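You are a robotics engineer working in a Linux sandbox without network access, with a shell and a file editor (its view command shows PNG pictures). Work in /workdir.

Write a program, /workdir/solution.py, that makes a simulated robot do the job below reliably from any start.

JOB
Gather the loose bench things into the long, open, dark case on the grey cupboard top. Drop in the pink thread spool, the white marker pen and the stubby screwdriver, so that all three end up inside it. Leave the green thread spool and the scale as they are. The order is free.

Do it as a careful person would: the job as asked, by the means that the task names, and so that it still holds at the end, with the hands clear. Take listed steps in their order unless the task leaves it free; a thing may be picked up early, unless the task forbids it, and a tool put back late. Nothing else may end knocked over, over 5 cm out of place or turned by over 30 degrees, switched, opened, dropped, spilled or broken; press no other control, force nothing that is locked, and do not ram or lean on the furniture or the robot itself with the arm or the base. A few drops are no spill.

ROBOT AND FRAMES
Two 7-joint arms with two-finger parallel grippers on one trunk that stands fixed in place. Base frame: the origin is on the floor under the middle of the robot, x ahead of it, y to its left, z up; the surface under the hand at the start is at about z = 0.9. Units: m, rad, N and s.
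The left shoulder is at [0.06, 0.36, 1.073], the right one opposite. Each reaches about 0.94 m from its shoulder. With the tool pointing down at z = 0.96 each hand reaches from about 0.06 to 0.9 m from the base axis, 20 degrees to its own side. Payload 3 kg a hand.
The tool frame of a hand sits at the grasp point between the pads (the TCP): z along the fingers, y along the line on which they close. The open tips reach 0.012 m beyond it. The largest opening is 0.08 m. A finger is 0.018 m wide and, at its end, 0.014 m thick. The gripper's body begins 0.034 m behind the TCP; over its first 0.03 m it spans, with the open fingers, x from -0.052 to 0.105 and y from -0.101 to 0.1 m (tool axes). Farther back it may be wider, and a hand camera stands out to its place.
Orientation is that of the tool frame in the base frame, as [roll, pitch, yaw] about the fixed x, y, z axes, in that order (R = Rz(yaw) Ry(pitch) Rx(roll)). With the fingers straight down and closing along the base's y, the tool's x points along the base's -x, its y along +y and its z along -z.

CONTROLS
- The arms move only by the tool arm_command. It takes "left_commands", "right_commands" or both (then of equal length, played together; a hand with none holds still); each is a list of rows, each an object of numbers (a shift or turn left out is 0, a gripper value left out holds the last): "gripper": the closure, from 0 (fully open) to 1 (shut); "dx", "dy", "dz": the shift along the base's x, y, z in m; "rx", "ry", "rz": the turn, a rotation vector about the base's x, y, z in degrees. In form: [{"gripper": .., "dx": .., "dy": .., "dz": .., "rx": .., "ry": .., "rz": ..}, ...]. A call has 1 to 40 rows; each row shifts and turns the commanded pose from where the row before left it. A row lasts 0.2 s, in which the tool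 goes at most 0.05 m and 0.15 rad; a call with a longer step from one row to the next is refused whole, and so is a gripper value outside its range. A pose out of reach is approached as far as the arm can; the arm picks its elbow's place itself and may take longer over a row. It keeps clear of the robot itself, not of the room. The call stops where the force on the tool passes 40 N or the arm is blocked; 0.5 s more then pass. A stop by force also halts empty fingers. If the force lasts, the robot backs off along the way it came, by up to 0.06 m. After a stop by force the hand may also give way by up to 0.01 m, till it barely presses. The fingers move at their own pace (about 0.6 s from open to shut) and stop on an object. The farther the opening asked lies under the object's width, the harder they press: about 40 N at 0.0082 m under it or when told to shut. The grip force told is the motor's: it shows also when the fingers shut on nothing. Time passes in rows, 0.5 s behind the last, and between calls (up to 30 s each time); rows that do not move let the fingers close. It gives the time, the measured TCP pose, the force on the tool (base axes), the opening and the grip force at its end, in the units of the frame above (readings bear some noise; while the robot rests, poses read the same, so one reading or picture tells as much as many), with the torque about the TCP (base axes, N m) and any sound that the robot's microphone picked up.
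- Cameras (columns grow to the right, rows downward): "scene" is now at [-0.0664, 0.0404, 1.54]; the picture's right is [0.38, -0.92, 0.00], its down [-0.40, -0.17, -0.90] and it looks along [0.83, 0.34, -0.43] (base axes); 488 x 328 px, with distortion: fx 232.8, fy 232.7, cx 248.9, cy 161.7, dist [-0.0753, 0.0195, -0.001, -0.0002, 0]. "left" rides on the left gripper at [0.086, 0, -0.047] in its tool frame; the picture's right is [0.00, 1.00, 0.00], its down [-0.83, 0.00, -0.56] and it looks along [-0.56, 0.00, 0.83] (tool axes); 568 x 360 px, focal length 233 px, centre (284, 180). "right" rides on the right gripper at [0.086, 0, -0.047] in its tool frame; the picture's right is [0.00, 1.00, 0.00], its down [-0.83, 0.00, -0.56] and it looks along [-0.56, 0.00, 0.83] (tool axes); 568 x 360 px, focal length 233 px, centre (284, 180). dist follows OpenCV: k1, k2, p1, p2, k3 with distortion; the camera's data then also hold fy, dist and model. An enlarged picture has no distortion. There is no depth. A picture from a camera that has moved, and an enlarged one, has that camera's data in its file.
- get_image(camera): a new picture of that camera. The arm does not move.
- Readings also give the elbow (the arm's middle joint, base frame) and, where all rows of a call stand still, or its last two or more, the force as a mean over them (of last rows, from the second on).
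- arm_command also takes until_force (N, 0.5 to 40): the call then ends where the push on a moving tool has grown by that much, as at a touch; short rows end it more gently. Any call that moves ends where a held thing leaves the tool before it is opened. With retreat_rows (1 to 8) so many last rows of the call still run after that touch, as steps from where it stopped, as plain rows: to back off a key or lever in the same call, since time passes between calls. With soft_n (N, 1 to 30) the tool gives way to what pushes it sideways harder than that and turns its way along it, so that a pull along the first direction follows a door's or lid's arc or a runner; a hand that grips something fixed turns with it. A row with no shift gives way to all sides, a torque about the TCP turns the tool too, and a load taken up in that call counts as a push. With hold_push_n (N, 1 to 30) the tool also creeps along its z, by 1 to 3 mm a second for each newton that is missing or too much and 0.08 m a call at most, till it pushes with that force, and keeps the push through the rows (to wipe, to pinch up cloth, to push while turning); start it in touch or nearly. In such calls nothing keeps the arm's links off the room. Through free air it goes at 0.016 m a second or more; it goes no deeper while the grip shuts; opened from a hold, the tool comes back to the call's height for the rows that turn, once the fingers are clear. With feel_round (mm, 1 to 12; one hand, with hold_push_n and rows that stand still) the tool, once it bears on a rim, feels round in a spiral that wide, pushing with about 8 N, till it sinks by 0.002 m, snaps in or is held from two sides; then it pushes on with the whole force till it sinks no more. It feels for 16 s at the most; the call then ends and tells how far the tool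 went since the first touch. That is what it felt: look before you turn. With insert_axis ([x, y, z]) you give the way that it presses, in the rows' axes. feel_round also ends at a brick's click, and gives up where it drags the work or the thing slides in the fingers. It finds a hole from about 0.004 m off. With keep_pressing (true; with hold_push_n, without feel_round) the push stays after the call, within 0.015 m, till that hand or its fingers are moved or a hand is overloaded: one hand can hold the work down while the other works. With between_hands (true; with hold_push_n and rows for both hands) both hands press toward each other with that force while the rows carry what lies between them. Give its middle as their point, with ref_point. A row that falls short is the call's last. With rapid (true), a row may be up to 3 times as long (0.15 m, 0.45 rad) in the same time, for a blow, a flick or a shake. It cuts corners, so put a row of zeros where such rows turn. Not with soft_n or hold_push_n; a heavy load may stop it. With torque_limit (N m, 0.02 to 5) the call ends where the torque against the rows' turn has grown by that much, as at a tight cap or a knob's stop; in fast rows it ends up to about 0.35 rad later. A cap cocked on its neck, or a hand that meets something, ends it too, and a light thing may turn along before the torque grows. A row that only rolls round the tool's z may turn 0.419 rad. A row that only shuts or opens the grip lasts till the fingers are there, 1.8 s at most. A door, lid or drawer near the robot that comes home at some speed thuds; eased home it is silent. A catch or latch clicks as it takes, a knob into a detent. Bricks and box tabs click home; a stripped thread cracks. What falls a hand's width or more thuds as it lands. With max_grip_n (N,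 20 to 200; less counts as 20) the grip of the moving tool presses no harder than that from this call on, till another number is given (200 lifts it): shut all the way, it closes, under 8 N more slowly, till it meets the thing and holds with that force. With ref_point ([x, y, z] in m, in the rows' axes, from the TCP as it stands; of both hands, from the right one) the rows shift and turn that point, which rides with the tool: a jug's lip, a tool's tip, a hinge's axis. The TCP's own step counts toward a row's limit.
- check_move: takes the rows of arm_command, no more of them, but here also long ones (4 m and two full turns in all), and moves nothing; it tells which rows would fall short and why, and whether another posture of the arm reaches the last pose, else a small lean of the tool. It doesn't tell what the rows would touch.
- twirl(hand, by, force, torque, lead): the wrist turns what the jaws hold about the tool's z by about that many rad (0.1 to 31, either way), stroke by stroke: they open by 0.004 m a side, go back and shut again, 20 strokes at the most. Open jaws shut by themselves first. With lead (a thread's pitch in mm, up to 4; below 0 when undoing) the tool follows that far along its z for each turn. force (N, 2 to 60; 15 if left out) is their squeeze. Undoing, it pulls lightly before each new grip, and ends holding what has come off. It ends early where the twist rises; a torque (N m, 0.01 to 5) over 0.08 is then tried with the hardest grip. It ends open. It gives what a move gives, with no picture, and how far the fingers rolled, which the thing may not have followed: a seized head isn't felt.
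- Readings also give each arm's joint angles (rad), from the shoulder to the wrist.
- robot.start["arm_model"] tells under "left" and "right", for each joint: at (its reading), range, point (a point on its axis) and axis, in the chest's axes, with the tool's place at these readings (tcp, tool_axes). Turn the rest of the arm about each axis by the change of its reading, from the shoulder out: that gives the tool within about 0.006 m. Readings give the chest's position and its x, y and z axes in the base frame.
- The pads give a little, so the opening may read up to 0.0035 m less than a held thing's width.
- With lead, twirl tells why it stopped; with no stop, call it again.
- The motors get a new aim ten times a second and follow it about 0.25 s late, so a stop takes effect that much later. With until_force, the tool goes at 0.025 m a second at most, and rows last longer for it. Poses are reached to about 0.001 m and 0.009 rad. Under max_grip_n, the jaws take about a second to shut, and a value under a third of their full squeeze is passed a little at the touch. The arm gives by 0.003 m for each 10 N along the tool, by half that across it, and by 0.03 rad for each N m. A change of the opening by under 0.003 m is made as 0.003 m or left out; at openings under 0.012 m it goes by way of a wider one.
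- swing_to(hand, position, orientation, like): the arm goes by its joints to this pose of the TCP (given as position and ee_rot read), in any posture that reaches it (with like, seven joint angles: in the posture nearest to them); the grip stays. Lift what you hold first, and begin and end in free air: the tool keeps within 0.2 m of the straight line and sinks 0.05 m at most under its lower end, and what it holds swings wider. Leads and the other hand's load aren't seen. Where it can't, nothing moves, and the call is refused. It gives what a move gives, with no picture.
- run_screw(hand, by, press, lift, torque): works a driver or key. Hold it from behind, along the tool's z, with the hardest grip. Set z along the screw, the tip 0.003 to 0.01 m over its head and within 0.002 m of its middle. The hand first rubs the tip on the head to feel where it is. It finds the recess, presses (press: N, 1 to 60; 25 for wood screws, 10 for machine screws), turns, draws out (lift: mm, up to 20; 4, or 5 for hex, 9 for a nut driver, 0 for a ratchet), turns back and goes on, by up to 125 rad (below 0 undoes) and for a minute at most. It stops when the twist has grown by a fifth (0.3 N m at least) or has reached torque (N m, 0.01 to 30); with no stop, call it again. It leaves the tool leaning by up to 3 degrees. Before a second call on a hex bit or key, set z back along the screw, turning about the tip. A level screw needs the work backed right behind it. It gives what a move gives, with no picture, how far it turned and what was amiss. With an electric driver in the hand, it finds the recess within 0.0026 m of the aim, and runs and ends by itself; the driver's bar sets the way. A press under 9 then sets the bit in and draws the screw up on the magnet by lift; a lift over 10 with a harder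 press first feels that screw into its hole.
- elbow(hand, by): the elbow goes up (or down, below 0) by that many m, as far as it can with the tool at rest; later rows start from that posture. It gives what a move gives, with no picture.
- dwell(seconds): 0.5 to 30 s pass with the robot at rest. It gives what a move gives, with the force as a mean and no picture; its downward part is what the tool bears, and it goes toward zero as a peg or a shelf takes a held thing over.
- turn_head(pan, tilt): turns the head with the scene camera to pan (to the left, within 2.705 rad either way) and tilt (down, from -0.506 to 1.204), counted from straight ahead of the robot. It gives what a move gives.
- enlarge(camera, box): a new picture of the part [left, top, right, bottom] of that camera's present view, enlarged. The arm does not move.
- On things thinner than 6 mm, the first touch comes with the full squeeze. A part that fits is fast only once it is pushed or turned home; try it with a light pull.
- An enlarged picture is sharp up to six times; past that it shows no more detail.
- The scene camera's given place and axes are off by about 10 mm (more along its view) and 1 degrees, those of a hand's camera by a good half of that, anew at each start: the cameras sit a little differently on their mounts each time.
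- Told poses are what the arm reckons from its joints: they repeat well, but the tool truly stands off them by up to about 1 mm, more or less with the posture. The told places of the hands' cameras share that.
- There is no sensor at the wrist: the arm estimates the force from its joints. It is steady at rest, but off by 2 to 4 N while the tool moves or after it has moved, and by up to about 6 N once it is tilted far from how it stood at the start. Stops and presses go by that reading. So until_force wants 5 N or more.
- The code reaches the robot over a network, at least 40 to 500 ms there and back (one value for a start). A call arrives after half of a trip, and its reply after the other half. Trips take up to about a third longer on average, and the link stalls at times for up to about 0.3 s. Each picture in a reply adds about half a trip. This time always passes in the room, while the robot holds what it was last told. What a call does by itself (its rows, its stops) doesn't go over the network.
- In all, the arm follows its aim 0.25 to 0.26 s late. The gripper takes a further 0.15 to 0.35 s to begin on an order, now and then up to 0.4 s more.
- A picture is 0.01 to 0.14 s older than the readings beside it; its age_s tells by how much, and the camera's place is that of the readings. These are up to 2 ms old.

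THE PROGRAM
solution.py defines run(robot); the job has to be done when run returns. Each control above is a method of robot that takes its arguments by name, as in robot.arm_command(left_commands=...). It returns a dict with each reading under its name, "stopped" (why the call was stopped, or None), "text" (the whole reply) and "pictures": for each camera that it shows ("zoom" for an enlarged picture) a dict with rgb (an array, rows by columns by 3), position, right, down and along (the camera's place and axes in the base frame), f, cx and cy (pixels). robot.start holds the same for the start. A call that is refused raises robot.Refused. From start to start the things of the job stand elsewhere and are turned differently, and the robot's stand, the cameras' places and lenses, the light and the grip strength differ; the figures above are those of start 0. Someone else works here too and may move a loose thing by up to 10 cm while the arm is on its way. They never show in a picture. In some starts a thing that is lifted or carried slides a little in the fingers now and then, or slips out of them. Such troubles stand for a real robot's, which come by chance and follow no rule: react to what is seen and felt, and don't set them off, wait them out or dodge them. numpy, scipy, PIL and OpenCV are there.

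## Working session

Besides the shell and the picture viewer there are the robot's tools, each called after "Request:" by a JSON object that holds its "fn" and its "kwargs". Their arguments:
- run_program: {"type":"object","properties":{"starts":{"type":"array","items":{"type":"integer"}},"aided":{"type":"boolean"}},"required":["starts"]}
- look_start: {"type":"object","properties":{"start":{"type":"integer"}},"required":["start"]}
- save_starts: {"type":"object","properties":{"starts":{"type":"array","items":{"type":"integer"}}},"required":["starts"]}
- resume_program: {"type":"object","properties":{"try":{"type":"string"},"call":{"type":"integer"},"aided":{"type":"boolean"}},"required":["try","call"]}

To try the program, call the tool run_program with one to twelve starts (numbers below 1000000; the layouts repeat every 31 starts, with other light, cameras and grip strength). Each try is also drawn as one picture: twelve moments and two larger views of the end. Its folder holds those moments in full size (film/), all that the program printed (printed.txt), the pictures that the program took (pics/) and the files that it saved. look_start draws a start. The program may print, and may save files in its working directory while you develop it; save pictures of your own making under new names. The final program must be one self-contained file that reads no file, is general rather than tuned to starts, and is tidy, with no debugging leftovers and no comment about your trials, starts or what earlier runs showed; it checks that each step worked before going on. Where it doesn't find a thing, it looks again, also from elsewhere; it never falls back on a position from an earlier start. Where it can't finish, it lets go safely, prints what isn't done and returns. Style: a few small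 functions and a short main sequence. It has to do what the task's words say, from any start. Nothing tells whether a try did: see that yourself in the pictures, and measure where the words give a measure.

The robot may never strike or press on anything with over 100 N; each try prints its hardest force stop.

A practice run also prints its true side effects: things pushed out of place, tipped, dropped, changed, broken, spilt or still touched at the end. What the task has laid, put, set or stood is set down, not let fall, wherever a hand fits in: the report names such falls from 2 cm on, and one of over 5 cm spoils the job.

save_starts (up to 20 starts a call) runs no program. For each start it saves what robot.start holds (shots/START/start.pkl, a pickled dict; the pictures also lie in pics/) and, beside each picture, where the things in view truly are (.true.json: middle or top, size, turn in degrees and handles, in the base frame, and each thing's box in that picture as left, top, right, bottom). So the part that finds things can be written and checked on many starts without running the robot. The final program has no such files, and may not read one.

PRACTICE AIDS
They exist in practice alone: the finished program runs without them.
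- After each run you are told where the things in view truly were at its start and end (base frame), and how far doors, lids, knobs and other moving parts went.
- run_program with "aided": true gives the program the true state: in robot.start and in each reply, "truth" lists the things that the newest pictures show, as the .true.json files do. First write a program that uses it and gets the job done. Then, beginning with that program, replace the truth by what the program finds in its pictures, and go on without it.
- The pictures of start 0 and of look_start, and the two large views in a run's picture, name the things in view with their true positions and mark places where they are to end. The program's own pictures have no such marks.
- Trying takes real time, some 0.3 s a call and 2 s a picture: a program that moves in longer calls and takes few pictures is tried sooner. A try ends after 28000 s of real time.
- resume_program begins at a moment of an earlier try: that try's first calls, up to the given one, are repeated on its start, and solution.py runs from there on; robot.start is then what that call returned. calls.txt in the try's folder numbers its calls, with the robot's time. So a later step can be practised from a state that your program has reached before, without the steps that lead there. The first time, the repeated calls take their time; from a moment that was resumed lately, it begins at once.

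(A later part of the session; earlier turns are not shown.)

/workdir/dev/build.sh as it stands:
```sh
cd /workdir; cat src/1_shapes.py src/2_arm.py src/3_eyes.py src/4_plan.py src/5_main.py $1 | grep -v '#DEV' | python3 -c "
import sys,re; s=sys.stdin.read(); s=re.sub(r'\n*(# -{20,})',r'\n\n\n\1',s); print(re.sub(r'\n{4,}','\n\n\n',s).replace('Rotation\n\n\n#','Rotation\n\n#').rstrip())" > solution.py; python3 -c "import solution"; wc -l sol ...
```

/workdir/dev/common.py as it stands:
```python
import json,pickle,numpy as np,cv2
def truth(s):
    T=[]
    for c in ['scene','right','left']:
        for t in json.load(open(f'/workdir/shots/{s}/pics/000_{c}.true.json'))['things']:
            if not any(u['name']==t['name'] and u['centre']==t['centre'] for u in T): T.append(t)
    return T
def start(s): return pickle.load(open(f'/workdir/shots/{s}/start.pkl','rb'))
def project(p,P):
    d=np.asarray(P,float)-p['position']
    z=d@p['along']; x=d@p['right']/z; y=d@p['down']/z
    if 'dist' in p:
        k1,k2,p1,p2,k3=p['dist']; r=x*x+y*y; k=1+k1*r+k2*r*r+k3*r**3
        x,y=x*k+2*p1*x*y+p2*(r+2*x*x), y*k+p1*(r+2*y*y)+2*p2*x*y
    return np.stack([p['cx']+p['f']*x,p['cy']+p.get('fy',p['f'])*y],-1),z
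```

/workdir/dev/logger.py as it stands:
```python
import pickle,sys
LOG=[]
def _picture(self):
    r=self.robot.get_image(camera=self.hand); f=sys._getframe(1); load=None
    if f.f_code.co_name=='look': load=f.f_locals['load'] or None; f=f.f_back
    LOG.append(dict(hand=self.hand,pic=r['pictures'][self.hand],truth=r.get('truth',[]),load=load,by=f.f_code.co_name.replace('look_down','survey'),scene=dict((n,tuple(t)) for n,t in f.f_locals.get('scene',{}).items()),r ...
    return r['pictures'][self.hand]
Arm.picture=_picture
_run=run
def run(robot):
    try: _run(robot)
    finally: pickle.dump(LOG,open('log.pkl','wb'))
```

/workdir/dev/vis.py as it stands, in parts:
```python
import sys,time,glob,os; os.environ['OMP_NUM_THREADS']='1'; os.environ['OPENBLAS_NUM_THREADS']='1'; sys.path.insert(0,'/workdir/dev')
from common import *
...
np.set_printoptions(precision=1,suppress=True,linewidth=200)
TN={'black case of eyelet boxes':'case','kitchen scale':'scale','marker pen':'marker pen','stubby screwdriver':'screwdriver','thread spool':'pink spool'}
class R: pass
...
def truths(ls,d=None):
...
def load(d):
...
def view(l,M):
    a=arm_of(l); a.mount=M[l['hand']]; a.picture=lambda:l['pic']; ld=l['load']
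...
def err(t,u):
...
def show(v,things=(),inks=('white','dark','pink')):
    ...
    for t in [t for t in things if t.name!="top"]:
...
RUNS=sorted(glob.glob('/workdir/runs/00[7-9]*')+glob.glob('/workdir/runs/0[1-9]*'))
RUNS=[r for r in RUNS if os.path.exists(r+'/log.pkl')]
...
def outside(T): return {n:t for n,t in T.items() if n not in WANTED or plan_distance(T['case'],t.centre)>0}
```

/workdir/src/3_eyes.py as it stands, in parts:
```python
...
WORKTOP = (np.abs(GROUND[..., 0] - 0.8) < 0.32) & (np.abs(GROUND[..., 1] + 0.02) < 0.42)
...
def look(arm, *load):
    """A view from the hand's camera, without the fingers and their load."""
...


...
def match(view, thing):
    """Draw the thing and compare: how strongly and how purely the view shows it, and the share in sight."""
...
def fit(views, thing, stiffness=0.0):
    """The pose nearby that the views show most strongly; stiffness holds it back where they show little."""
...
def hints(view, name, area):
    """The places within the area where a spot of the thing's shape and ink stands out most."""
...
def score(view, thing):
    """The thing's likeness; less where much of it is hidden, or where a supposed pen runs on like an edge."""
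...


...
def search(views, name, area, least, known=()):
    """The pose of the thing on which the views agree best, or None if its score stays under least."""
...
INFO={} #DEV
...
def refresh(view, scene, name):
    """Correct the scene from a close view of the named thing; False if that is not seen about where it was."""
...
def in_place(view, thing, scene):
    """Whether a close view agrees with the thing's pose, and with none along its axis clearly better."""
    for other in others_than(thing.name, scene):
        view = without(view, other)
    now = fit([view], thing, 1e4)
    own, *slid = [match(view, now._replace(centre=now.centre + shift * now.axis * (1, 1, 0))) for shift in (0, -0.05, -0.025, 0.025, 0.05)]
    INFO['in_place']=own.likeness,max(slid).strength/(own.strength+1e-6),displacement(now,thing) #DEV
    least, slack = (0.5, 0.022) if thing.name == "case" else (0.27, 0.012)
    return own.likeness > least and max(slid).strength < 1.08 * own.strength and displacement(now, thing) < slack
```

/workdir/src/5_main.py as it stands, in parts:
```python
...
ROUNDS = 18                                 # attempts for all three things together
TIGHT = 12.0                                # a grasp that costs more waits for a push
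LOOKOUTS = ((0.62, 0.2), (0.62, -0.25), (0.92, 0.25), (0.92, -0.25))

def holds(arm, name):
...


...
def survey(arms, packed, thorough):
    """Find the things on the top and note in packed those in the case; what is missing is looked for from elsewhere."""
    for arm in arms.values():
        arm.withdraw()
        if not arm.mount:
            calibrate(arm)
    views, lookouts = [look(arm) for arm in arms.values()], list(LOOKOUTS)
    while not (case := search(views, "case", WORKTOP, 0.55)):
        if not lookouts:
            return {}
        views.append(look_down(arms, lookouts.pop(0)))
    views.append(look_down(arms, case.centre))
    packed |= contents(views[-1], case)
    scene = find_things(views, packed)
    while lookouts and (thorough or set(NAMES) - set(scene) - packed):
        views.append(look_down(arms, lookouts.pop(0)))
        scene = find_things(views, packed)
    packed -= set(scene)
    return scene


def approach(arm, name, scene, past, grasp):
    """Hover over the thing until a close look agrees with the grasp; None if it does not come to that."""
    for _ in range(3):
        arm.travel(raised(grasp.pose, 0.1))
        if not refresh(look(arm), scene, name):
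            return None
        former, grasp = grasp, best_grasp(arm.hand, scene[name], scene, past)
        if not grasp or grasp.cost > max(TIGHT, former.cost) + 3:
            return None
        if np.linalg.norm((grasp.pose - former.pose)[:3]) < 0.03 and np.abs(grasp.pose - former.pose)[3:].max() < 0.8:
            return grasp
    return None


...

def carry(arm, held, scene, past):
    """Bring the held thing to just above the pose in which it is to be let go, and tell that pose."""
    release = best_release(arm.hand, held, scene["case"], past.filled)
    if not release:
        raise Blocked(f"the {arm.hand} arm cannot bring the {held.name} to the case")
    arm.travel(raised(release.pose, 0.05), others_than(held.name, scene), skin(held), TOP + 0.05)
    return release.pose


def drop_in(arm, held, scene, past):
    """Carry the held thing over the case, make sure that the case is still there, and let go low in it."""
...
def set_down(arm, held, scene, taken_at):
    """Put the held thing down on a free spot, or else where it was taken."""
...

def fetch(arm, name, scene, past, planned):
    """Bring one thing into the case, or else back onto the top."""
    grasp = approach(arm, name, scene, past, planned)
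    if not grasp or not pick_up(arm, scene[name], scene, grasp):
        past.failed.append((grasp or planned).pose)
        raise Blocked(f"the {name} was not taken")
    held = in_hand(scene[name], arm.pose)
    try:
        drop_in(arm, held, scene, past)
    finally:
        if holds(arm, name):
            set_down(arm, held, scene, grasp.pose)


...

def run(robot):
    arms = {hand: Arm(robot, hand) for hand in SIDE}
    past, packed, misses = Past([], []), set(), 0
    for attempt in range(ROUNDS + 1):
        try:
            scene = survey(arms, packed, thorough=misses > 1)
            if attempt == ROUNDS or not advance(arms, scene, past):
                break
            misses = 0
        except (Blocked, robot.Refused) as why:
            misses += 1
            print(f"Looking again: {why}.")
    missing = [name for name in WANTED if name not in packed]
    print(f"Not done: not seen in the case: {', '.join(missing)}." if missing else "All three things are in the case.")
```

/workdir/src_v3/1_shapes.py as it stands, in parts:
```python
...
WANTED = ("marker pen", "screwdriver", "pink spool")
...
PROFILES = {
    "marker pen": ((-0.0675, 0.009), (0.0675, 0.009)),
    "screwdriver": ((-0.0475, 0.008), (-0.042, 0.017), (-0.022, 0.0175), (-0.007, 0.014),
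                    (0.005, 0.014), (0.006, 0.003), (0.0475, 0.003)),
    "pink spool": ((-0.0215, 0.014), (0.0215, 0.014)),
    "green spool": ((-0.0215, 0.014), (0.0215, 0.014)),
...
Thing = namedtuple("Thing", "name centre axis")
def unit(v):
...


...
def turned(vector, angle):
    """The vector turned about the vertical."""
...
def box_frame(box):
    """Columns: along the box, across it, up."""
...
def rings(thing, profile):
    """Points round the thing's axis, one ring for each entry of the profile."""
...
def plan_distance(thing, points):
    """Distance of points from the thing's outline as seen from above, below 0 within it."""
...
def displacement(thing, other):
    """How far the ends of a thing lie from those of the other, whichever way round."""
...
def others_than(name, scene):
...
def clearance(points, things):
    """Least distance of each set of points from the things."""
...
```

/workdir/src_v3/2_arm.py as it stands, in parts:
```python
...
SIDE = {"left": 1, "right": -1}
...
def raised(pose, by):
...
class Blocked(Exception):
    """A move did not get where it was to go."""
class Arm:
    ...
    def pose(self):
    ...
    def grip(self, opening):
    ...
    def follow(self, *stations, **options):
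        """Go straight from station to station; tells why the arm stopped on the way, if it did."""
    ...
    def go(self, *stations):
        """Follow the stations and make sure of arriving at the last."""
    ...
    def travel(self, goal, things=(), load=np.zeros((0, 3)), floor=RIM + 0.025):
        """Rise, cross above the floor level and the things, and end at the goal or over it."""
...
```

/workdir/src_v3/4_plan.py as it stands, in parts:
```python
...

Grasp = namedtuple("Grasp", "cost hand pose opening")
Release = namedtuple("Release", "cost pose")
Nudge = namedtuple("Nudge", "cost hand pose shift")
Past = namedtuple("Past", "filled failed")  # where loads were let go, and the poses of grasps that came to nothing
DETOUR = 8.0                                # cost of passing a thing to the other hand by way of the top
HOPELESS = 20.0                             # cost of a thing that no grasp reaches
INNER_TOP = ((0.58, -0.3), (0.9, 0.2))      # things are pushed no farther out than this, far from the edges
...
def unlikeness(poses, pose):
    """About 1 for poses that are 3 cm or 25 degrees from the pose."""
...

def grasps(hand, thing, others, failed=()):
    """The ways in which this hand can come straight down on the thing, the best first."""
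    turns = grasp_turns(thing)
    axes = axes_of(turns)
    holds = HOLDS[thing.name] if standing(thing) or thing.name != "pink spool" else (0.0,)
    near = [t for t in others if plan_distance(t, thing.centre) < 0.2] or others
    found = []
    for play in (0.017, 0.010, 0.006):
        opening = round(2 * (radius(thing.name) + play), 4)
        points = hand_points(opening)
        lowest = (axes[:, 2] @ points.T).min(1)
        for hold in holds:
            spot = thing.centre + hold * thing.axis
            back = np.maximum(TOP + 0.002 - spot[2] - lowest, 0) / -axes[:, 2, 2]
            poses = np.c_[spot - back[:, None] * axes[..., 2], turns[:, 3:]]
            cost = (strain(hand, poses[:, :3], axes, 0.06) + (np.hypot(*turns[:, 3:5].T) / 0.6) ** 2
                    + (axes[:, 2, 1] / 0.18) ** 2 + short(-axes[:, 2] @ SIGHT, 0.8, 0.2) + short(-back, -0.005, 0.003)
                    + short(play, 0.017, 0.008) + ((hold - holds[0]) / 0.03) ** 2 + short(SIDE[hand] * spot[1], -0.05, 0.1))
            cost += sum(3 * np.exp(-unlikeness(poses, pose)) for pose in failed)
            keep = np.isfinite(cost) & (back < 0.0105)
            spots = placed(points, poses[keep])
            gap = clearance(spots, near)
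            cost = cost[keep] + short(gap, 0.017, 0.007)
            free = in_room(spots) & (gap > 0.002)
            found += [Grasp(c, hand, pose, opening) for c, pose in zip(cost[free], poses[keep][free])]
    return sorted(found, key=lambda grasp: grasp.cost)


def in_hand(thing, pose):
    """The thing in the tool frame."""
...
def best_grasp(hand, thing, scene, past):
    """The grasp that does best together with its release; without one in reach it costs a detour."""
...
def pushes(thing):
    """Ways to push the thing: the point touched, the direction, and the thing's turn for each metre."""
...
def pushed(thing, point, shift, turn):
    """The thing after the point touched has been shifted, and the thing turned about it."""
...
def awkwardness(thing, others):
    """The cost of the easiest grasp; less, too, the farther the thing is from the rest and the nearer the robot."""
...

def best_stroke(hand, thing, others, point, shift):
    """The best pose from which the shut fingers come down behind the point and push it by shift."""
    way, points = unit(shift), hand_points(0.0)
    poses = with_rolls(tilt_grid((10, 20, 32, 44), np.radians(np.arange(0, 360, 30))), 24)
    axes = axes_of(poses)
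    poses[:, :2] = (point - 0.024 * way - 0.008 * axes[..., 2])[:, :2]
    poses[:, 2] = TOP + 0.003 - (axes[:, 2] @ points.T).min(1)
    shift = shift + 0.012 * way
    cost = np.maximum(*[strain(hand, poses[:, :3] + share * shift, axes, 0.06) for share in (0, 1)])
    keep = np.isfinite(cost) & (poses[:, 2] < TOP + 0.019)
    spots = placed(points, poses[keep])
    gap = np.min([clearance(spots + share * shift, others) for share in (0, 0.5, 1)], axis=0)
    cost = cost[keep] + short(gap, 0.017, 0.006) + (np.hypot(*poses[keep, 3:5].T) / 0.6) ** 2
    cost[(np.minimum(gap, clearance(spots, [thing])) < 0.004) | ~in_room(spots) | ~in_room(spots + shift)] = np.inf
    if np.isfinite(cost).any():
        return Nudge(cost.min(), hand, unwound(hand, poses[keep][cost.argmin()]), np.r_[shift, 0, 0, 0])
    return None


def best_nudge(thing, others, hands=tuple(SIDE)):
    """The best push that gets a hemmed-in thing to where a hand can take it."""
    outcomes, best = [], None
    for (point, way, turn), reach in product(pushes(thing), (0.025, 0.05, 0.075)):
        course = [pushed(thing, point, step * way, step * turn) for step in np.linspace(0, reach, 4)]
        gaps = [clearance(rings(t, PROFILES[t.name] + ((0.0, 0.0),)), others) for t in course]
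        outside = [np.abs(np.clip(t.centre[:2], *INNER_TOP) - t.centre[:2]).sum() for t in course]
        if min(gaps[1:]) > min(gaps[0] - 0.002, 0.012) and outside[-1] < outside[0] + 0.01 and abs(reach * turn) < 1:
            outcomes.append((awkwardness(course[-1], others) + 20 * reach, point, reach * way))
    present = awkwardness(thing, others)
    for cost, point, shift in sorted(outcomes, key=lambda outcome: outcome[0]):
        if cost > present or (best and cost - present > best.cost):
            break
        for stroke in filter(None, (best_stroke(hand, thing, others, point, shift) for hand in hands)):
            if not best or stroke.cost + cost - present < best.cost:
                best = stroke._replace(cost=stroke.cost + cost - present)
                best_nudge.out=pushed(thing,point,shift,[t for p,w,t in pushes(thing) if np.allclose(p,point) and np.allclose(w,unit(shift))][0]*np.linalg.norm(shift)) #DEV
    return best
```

View /workdir/runs/011_start69/film.png

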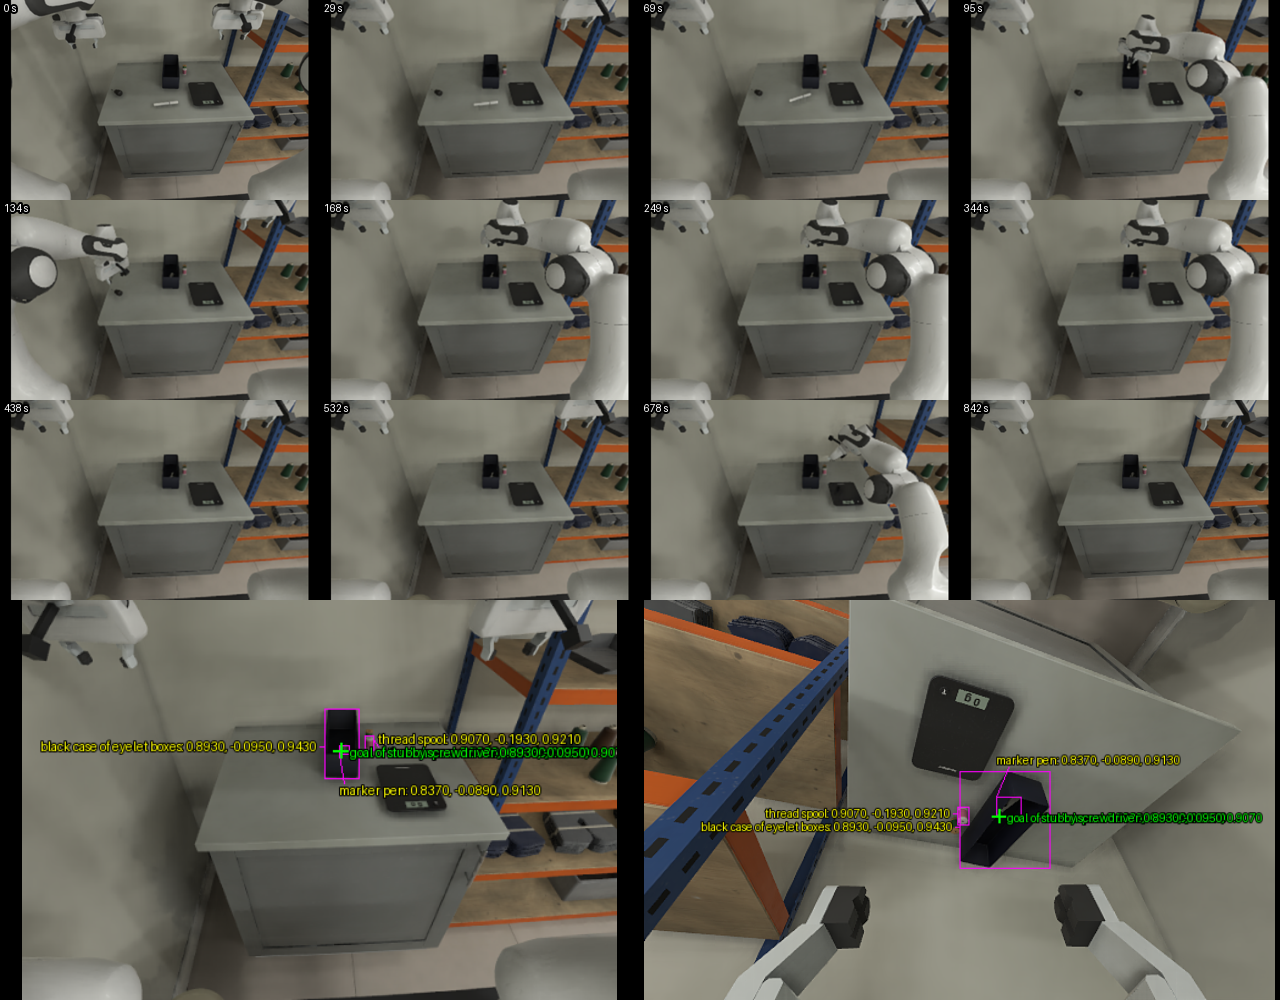

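```bash
cd /workdir/dev; cat > /tmp/a.py <<'E'
import sys; sys.path.insert(0,'/workdir/dev')
from vis import *
np.set_printoptions(precision=3)
d='/workdir/runs/011_start69'; L,M=load(d); n='pink spool'
def rep(tag,S):
    o=others_than(n,S); G=[best_grasp(h,S[n],S,Past([],[])) for h in SIDE]; N=best_nudge(S[n],o)
    print(tag,'gaps',[(t.name,round(float(plan_distance(t,S[n].centre))*1000-14)) for t in o],[None if g is None else (round(g.cost,1),g.opening,g.pose) for g in G],N)
T=outside(truths(L[:22],d)); print(T); rep('true',T)
for i in (21,25,29,57):
    l=L[i]; S={k:Thing(*t) for k,t in l['scene'].items()}
    print([(k,err(S[k],T[k])) for k in S if k in T]); rep(f'{i} survey',S)
    refresh(view(l,M),S,n); print([(k,err(S[k],T[k])) for k in S if k in T]); rep(f'{i} close',S)
cv2.imwrite('a.png',np.vstack([np.hstack([L[i]['pic']['rgb'][...,::-1] for i in (21,25)]),np.hstack([L[i]['pic']['rgb'][...,::-1] for i in (20,57)])]))
E
python3 /tmp/a.py; cat ../runs/007_start7/printed.txt
```

```text
{'scale': Thing(name='scale', centre=array([ 0.67 , -0.28 ,  0.909]), axis=array([ 0., -1.,  0.])), 'green spool': Thing(name='green spool', centre=array([ 0.957, -0.2  ,  0.921]), axis=array([0., 0., 1.])), 'pink spool': Thing(name='pink spool', centre=array([ 0.907, -0.193,  0.921]), axis=array([0., 0., 1.])), 'case': Thing(name='case', centre=array([ 0.893, -0.095,  0.943]), axis=array([-0.996,  0.087,  0.   ]))}
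true gaps [('scale', 113), ('green spool', 22), ('case', 30)] [None, (np.float64(16.8), 0.062, array([ 0.904, -0.198,  0.941,  0.605, -0.349,  0.698]))] None
[('case', array([-0.778,  0.719,  0.   , -0.508])), ('scale', array([ 5.017,  4.487,  0.   , -2.899])), ('green spool', array([-1.101, -4.079,  0.5  ,  0.   ])), ('pink spool', array([-4.769, -7.519,  0.5  ,  0.   ]))]
21 survey gaps [('case', 38), ('scale', 99), ('green spool', 26)] [None, (np.float64(9.7), 0.04, array([ 0.902, -0.201,  0.924,  0.605, -0.349, -1.92 ]))] Nudge(cost=np.float64(4.009691083844629), hand='right', pose=array([ 0.918, -0.238,  0.918,  0.665, -0.384, -2.094]), shift=array([-0.018,  0.032,  0.   ,  0.   ,  0.   ,  0.   ]))
[('case', array([-0.778,  0.719,  0.   , -0.508])), ('scale', array([ 6.038, -2.119,  0.   ,  0.369])), ('green spool', array([-1.21 ,  0.874,  0.5  ,  0.   ])), ('pink spool', array([-1.339, -1.188,  0.5  ,  0.   ]))]
21 close gaps [('case', 32), ('scale', 106), ('green spool', 22)] [None, (np.float64(15.1), 0.062, array([ 0.903, -0.199,  0.941,  0.605, -0.349,  0.698]))] None
[('case', array([-0.827,  0.971,  0.   , -0.581])), ('scale', array([ 3.462,  3.259,  0.   , -3.191])), ('green spool', array([-0.637, -4.591,  0.5  ,  0.   ])), ('pink spool', array([-4.796, -8.557,  0.5  ,  0.   ]))]
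25 survey gaps [('case', 40), ('scale', 100), ('green spool', 26)] [None, (np.float64(9.5), 0.04, array([ 0.902, -0.202,  0.924,  0.605, -0.349, -1.92 ]))] Nudge(cost=np.float64(3.9210976334080314), hand='right', pose=array([ 0.918, -0.239,  0.918,  0.665, -0.384, -2.094]), shift=array([-0.018,  0.032,  0.   ,  0.   ,  0.   ,  0.   ]))
[('case', array([-0.827,  0.971,  0.   , -0.581])), ('scale', array([ 4.942, -0.428,  0.   , -2.536])), ('green spool', array([-0.337, -0.506,  0.5  ,  0.   ])), ('pink spool', array([-1.367, -1.112,  0.5  ,  0.   ]))]
25 close gaps [('case', 32), ('scale', 103), ('green spool', 23)] [None, (np.float64(15.0), 0.062, array([ 0.903, -0.199,  0.941,  0.605, -0.349,  0.698]))] None
[('case', array([-0.855,  0.934,  0.   , -0.582])), ('scale', array([ 3.963,  3.636,  0.   , -2.587])), ('green spool', array([-1.121, -4.523,  0.5  ,  0.   ])), ('pink spool', array([-4.672, -7.224,  0.5  ,  0.   ]))]
29 survey gaps [('case', 38), ('scale', 101), ('green spool', 26)] [None, (np.float64(9.7), 0.04, array([ 0.902, -0.2  ,  0.924,  0.605, -0.349, -1.92 ]))] Nudge(cost=np.float64(4.05051662692745), hand='right', pose=array([ 0.919, -0.238,  0.918,  0.665, -0.384, -2.094]), shift=array([-0.018,  0.032,  0.   ,  0.   ,  0.   ,  0.   ]))
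[('case', array([-0.855,  0.934,  0.   , -0.582])), ('scale', array([ 4.965, -0.835,  0.   , -1.367])), ('green spool', array([-1.056, -0.432,  0.5  ,  0.   ])), ('pink spool', array([-2.701, -0.945,  0.5  ,  0.   ]))]
29 close gaps [('case', 32), ('scale', 103), ('green spool', 24)] [None, (np.float64(10.4), 0.04, array([ 0.904, -0.194,  0.924,  0.605, -0.349, -1.92 ]))] None
[('case', array([-1.119,  0.882,  0.   , -0.369])), ('scale', array([ 3.718,  2.954,  0.   , -2.69 ])), ('green spool', array([-0.128, -4.419,  0.5  ,  0.   ])), ('pink spool', array([-5.025, -7.222,  0.5  ,  0.   ]))]
57 survey gaps [('case', 38), ('scale', 100), ('green spool', 27)] [None, (np.float64(9.0), 0.04, array([ 0.902, -0.2  ,  0.924,  0.605, -0.349, -1.92 ]))] Nudge(cost=np.float64(4.715719530841188), hand='right', pose=array([ 0.918, -0.238,  0.918,  0.665, -0.384, -2.094]), shift=array([-0.018,  0.032,  0.   ,  0.   ,  0.   ,  0.   ]))
[('case', array([-1.119,  0.882,  0.   , -0.369])), ('scale', array([ 0.444, -1.226,  0.   , -6.489])), ('green spool', array([-2.334, -4.167,  0.5  ,  0.   ])), ('pink spool', array([-2.338, -4.807,  0.5  ,  0.   ]))]
57 close gaps [('case', 36), ('scale', 99), ('green spool', 22)] [None, (np.float64(14.5), 0.062, array([ 0.902, -0.203,  0.941,  0.605, -0.349,  0.698]))] Nudge(cost=np.float64(-3.1705803863850974), hand='right', pose=array([ 0.921, -0.236,  0.918,  0.665, -0.384, -2.094]), shift=array([-0.018,  0.032,  0.   ,  0.   ,  0.   ,  0.   ]))
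All three things are in the case.
```

View /workdir/dev/a.png

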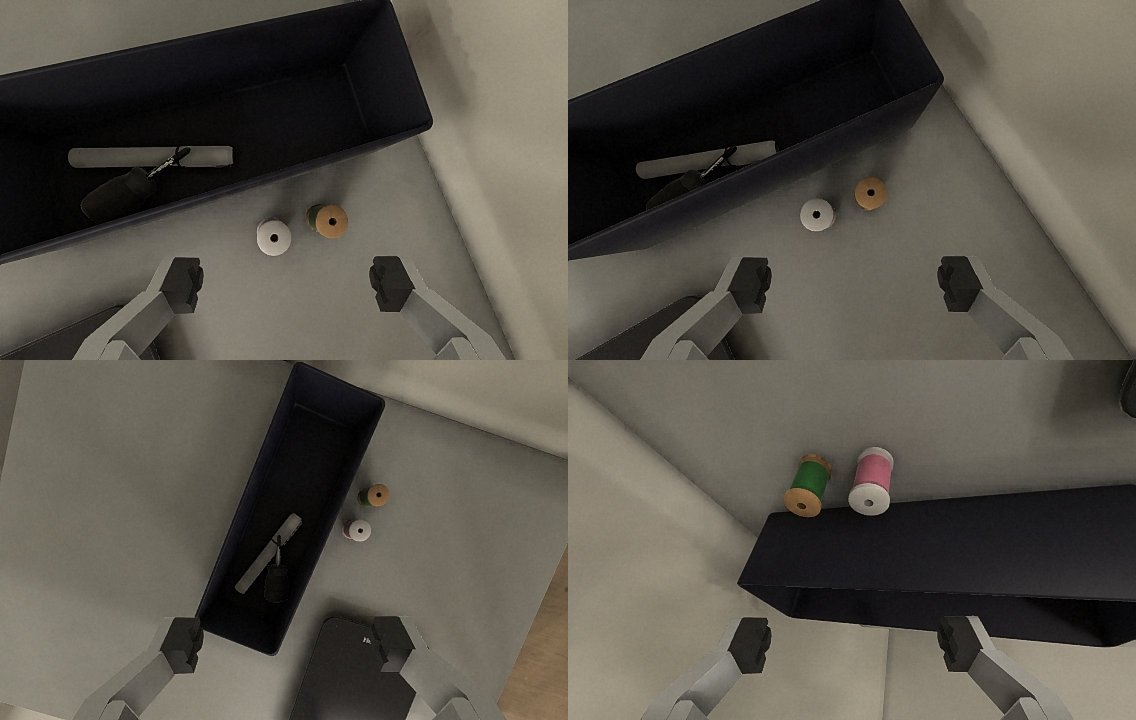

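```bash
cd /workdir/dev; cat > /tmp/a.py <<'E'
import sys; sys.path.insert(0,'/workdir/dev')
from vis import *
np.set_printoptions(precision=3)
d='/workdir/runs/011_start68'; L,M=load(d)
V=[]
for i in (6,7):
    v=view(L[i],M); c=Thing(*L[i]['scene']['case']); print(match(v,c),score(v,fit([v],c)),search([v],'case',WORKTOP,0.55),[(round(float(s),2),err(t,c)) for s,t in INFO['case']],hints(v,'case',WORKTOP),c.centre)
    V.append(np.vstack([cv2.resize(L[i]['pic']['rgb'][...,::-1],(1080,684))[:,:],show(v,[c],('dark',)*3)]))
cv2.imwrite('a.png',cv2.resize(np.hstack(V),None,fx=.6,fy=.6,interpolation=cv2.INTER_AREA))
E
python3 /tmp/a.py; cat t_case.py
```

```text
Match(strength=np.float32(26.732784), likeness=np.float32(0.8481893), share=np.float32(0.058573857)) 0.23879196 None [(0.12, array([-0.417, -1.901,  0.   , -0.924]))] [array([0.827, 0.125])] [0.867 0.122 0.943]
Match(strength=np.float32(52.682304), likeness=np.float32(0.91107523), share=np.float32(0.6362146)) 0.83767253 None [(0.44, array([-144.77 ,   -0.15 ,    0.   ,  -88.533])), (0.32, array([95.044, 93.436,  0.   , -0.788]))] [array([0.957, 0.218]), array([0.786, 0.035]), array([ 0.732, -0.156])] [0.867 0.122 0.943]
from vis import *
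rng=np.random.default_rng(1); FA=[];n=0;bad=0
for d in RUNS[int(sys.argv[1])::2]:
    L,M=load(d)
    for i,l in enumerate(L):
        if l['by']=='drop_in' and l['load'] is not None and L[i-1]['by']=='pick_up':
            T=truths(L[:i],d); v=view(l,M); c=T['case']; n+=1; bad+=not in_place(v,c,{})
            for k in range(5):
                sh=turned([rng.uniform(0.03,0.1),0,0],rng.uniform(0,7))
                if in_place(v,c._replace(centre=c.centre+sh),{}): FA.append((sh@box_frame(c)*1000).round().astype(int).tolist()[:2])
print(n,'false alarms',bad,'missed',len(FA),'of',5*n,FA)
```

View /workdir/dev/a.png

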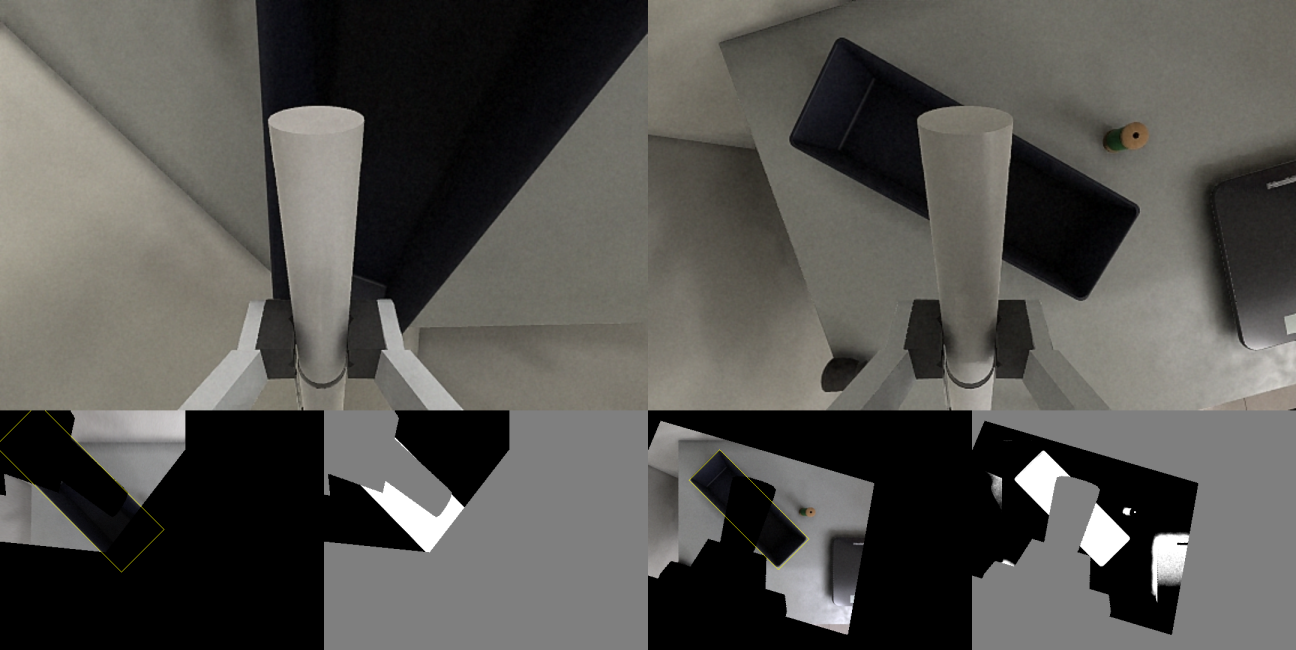

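```bash
cd /workdir && python3 - <<'E'
p='src/4_plan.py'; s=open(p).read()
s=s.replace('''Grasp = namedtuple("Grasp", "cost hand pose opening")
Release = namedtuple("Release", "cost pose")
Nudge = namedtuple("Nudge", "cost hand pose shift")
Past = namedtuple("Past", "filled failed")  # where loads were let go, and the poses of grasps that came to nothing
DETOUR = 8.0                                # cost of passing a thing to the other hand by way of the top
''','''Grasp = namedtuple("Grasp", "cost name hand pose opening")
Nudge = namedtuple("Nudge", "cost name hand pose shift")
Release = namedtuple("Release", "cost pose")
Past = namedtuple("Past", "filled tried")   # where loads were let go, and the poses of earlier grasps and pushes
DETOUR = 8.0                                # cost of passing a thing to the other hand by way of the top
TIGHT = 12.0                                # where every grasp costs more, a push is considered
''')
s=s.replace('''def grasps(hand, thing, others, failed=()):''','''def staleness(poses, tried):
    """A cost on poses like those that were tried before."""
    return sum(3 * np.exp(-unlikeness(poses, pose)) for pose in tried)


def grasps(hand, thing, others, tried=()):''')
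s=s.replace("            cost += sum(3 * np.exp(-unlikeness(poses, pose)) for pose in failed)\n","            cost += staleness(poses, tried)\n")
s=s.replace("Grasp(c, hand, pose, opening)","Grasp(c, thing.name, hand, pose, opening)").replace("past.failed","past.tried")
s=s.replace("def best_stroke(hand, thing, others, point, shift):","def best_stroke(hand, thing, others, point, shift, tried):")
s=s.replace("(np.hypot(*poses[keep, 3:5].T) / 0.6) ** 2\n    cost[(np","(np.hypot(*poses[keep, 3:5].T) / 0.6) ** 2 + staleness(poses[keep], tried)\n    cost[(np")
s=s.replace("Nudge(cost.min(), hand,","Nudge(cost.min(), thing.name, hand,")
old=s[s.index('def best_nudge('):]
new='''def best_nudge(hands, thing, others, tried):
    """The best push that gets a hemmed-in thing to where a hand can take it."""
    outcomes, best, present = [], None, awkwardness(thing, others)
    for (point, way, turn), reach in product(pushes(thing), (0.025, 0.05, 0.075)):
        course = [pushed(thing, point, step * way, step * turn) for step in np.linspace(0, reach, 4)]
        gaps = [clearance(rings(t, PROFILES[t.name] + ((0.0, 0.0),)), others) for t in course]
        outside = [np.abs(np.clip(t.centre[:2], *INNER_TOP) - t.centre[:2]).sum() for t in course]
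        if min(gaps[1:]) > min(gaps[0] - 0.002, 0.012) and outside[-1] < outside[0] + 0.01 and abs(reach * turn) < 1:
            outcomes.append((TIGHT + awkwardness(course[-1], others) - present + 20 * reach, point, reach * way))
    for cost, point, shift in sorted(outcomes, key=lambda outcome: outcome[0]):
        if cost > TIGHT or (best and cost > best.cost):
            break
        for stroke in filter(None, (best_stroke(hand, thing, others, point, shift, tried) for hand in hands)):
            if not best or stroke.cost + cost < best.cost:
                best = stroke._replace(cost=stroke.cost + cost)
                best_nudge.out=pushed(thing,point,shift,[t for p,w,t in pushes(thing) if np.allclose(p,point) and np.allclose(w,unit(shift))][0]*np.linalg.norm(shift)) #DEV
    return best


def best_move(hands, names, scene, past):
    """The best grasp or push of one of these things by one of these hands, or None."""
    moves = [grasp for name in names for hand in hands if (grasp := best_grasp(hand, scene[name], scene, past))]
    if all(grasp.cost > TIGHT for grasp in moves):
        moves += filter(None, (best_nudge(hands, scene[name], others_than(name, scene), past.tried) for name in names))
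    return min(moves, key=lambda move: move.cost + 0.7 * WANTED.index(move.name), default=None)

'''
s=s.replace(old,new)
open(p,'w').write(s)

p='src/5_main.py'; s=open(p).read()
s=s.replace("TIGHT = 12.0                                # a grasp that costs more waits for a push\n","")
old=s[s.index('def approach('):s.index('def carry(')]
new='''def approach(arm, scene, past, move):
    """Hover over the thing and plan anew from close by, until that changes little."""
    arm.travel(raised(move.pose, 0.1))
    for _ in range(3):
        former, move = move, refresh(look(arm), scene, move.name) and best_move([arm.hand], [move.name], scene, past)
        if not move:
            raise Blocked(f"from close by, the {former.name} is gone or out of reach")
        arm.travel(raised(move.pose, 0.1))
        if unlikeness(move.pose[None], former.pose)[0] < 3:
            break
    return move


def pick_up(arm, thing, scene, grasp):
    """Come down on the thing and grip it, checking on the way that it stays where it was."""
    arm.grip(grasp.opening)
    arm.go(raised(grasp.pose, 0.05))
    if not in_place(look(arm), thing, scene):
        raise Blocked(f"the {thing.name} is not where it was")
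    if arm.follow(grasp.pose, until_force=9):
        raise Blocked(f"the fingers met something on the way to the {thing.name}")
    if thing.name == "marker pen" and not in_place(look(arm), thing, scene):    # the grip cannot tell where it is held
        raise Blocked(f"the {thing.name} is not where it was")
    arm.grip(0.0)
    if not holds(arm, thing.name):
        arm.grip(grasp.opening)
        raise Blocked(f"the fingers missed the {thing.name}")


'''
s=s.replace(old,new)
old=s[s.index('def fetch('):s.index('def run(')]
new='''def fetch(arm, scene, past, grasp):
    """Bring a thing into the case, or else back onto the top."""
    pick_up(arm, scene[grasp.name], scene, grasp)
    held = in_hand(scene[grasp.name], arm.pose)
    try:
        drop_in(arm, held, scene, past)
    finally:
        if holds(arm, held.name):
            set_down(arm, held, scene, grasp.pose)


def push(arm, nudge):
    """Push a hemmed-in thing into the open with the shut fingers."""
    arm.grip(0.0)
    arm.go(raised(nudge.pose, 0.04))
    if arm.follow(nudge.pose, until_force=9) or arm.follow(nudge.pose + nudge.shift, until_force=9):
        raise Blocked(f"the fingers met something firm by the {nudge.name}")


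def advance(arms, scene, past):
    """Take the next step with one of the things that still lie outside; False if there is none to take."""
    move = "case" in scene and best_move(SIDE, [name for name in WANTED if name in scene], scene, past)
    if not move:
        return False
    arm = arms[move.hand]
    try:
        move = approach(arm, scene, past, move)
        if isinstance(move, Nudge):
            push(arm, move)
        else:
            fetch(arm, scene, past, move)
    finally:
        past.tried.append(move.pose)
    return True


'''
s=s.replace(old,new)
s=s.replace('''"case", WORKTOP, 0.55)):
            raise''','''"case", WORKTOP, 0.55, [scene["case"]])):
            raise''')
open(p,'w').write(s)
E
cd dev; cat > t_case.py <<'E'
from vis import *
rng=np.random.default_rng(1); A=[];B=[]
for d in RUNS[int(sys.argv[1])::2]:
    L,M=load(d)
    for i,l in enumerate(L):
        if l['by']=='drop_in' and l['load'] is not None and L[i-1]['by']=='pick_up' and 'case' in l.get('scene',{}):
            v=view(l,M); c=Thing(*l['scene']['case']); in_place(v,c,{}); A.append(INFO['in_place'])
            for k in range(5):
                sh=turned([rng.uniform(0.04,0.1),0,0],rng.uniform(0,7))
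                in_place(v,c._replace(centre=c.centre+sh),{}); B.append((*INFO['in_place'],*(sh@box_frame(c))[:2]))
pickle.dump((A,B),open(f'/tmp/case{sys.argv[1]}.pkl','wb'))
E
sh both.sh t_case.py; python3 - <<'E'
import pickle,numpy as np
A,B=[np.vstack([pickle.load(open(f'/tmp/case{k}.pkl','rb'))[j] for k in (0,1)]) for j in (0,1)]
for least,ratio,slack in((.5,1.08,.022),(.4,1.2,.022),(.4,1.2,.025),(.3,1.3,.025)):
    ok=lambda X:(X[:,0]>least)&(X[:,1]<ratio)&(X[:,2]<slack)
    print(least,ratio,slack,'false alarms',(~ok(A)).sum(),'of',len(A),'missed',ok(B).sum(),'of',len(B),'missed across>25mm',(ok(B)&(abs(B[:,4])>.025)).sum())
print(A[(A[:,0]<.55)|(A[:,1]>1.05)|(A[:,2]>.018)].round(3))
E
```

```text
0.5 1.08 0.022 false alarms 6 of 80 missed 35 of 400 missed across>25mm 0
0.4 1.2 0.022 false alarms 1 of 80 missed 52 of 400 missed across>25mm 3
0.4 1.2 0.025 false alarms 1 of 80 missed 59 of 400 missed across>25mm 5
0.3 1.3 0.025 false alarms 1 of 80 missed 85 of 400 missed across>25mm 16
[[0.448 0.406 0.008]
 [0.487 0.    0.007]
 [0.944 1.055 0.004]
 [0.759 1.053 0.008]
 [0.764 1.149 0.005]
 [0.474 0.528 0.021]
 [0.238 0.777 0.011]
 [0.854 1.099 0.004]]
```

```bash
cd /workdir && python3 - <<'E'
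p='src/3_eyes.py'; s=open(p).read()
old=s[s.index('    least, slack = (0.5, 0.022)'):]
new='''    least, lead, slack = (0.4, 1.2, 0.022) if thing.name == "case" else (0.27, 1.08, 0.012)
    return own.likeness > least and max(slid).strength < lead * own.strength and displacement(now, thing) < slack
'''
s=s.replace(old,new); open(p,'w').write(s)
E
cd dev; cat > /tmp/a.py <<'E'
import sys; sys.path.insert(0,'/workdir/dev')
from vis import *
np.set_printoptions(precision=3)
d='/workdir/runs/011_start69'; L,M=load(d); n='pink spool'
def rep(tag,S):
    t=time.time(); print(tag,best_move(SIDE,[n],S,Past([],[])),'%.1fs'%(time.time()-t))
T=outside(truths(L[:22],d)); rep('true',T)
for i in (21,25,29,57):
    l=L[i]; S={k:Thing(*t) for k,t in l['scene'].items()}
    rep(f'{i} survey',S)
    refresh(view(l,M),S,n); rep(f'{i} close',S)
E
python3 /tmp/a.py; cd ..; sh dev/build.sh dev/logger.py
```

```text
true Grasp(cost=np.float64(16.813661851372338), name='pink spool', hand='right', pose=array([ 0.904, -0.198,  0.941,  0.605, -0.349,  0.698]), opening=0.062) 6.7s
21 survey Grasp(cost=np.float64(9.74921043080417), name='pink spool', hand='right', pose=array([ 0.902, -0.201,  0.924,  0.605, -0.349, -1.92 ]), opening=0.04) 0.6s
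21 close Grasp(cost=np.float64(15.148137759829176), name='pink spool', hand='right', pose=array([ 0.903, -0.199,  0.941,  0.605, -0.349,  0.698]), opening=0.062) 6.1s
25 survey Grasp(cost=np.float64(9.54371980529164), name='pink spool', hand='right', pose=array([ 0.902, -0.202,  0.924,  0.605, -0.349, -1.92 ]), opening=0.04) 0.6s
25 close Grasp(cost=np.float64(15.04221906370498), name='pink spool', hand='right', pose=array([ 0.903, -0.199,  0.941,  0.605, -0.349,  0.698]), opening=0.062) 6.3s
29 survey Grasp(cost=np.float64(9.708211372243618), name='pink spool', hand='right', pose=array([ 0.902, -0.2  ,  0.924,  0.605, -0.349, -1.92 ]), opening=0.04) 0.5s
29 close Grasp(cost=np.float64(10.379289463736308), name='pink spool', hand='right', pose=array([ 0.904, -0.194,  0.924,  0.605, -0.349, -1.92 ]), opening=0.04) 0.4s
57 survey Grasp(cost=np.float64(8.972124391374765), name='pink spool', hand='right', pose=array([ 0.902, -0.2  ,  0.924,  0.605, -0.349, -1.92 ]), opening=0.04) 0.4s
57 close Nudge(cost=np.float64(8.829419613614903), name='pink spool', hand='right', pose=array([ 0.921, -0.236,  0.918,  0.665, -0.384, -2.094]), shift=array([-0.018,  0.032,  0.   ,  0.   ,  0.   ,  0.   ])) 5.9s
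1066 solution.py
```

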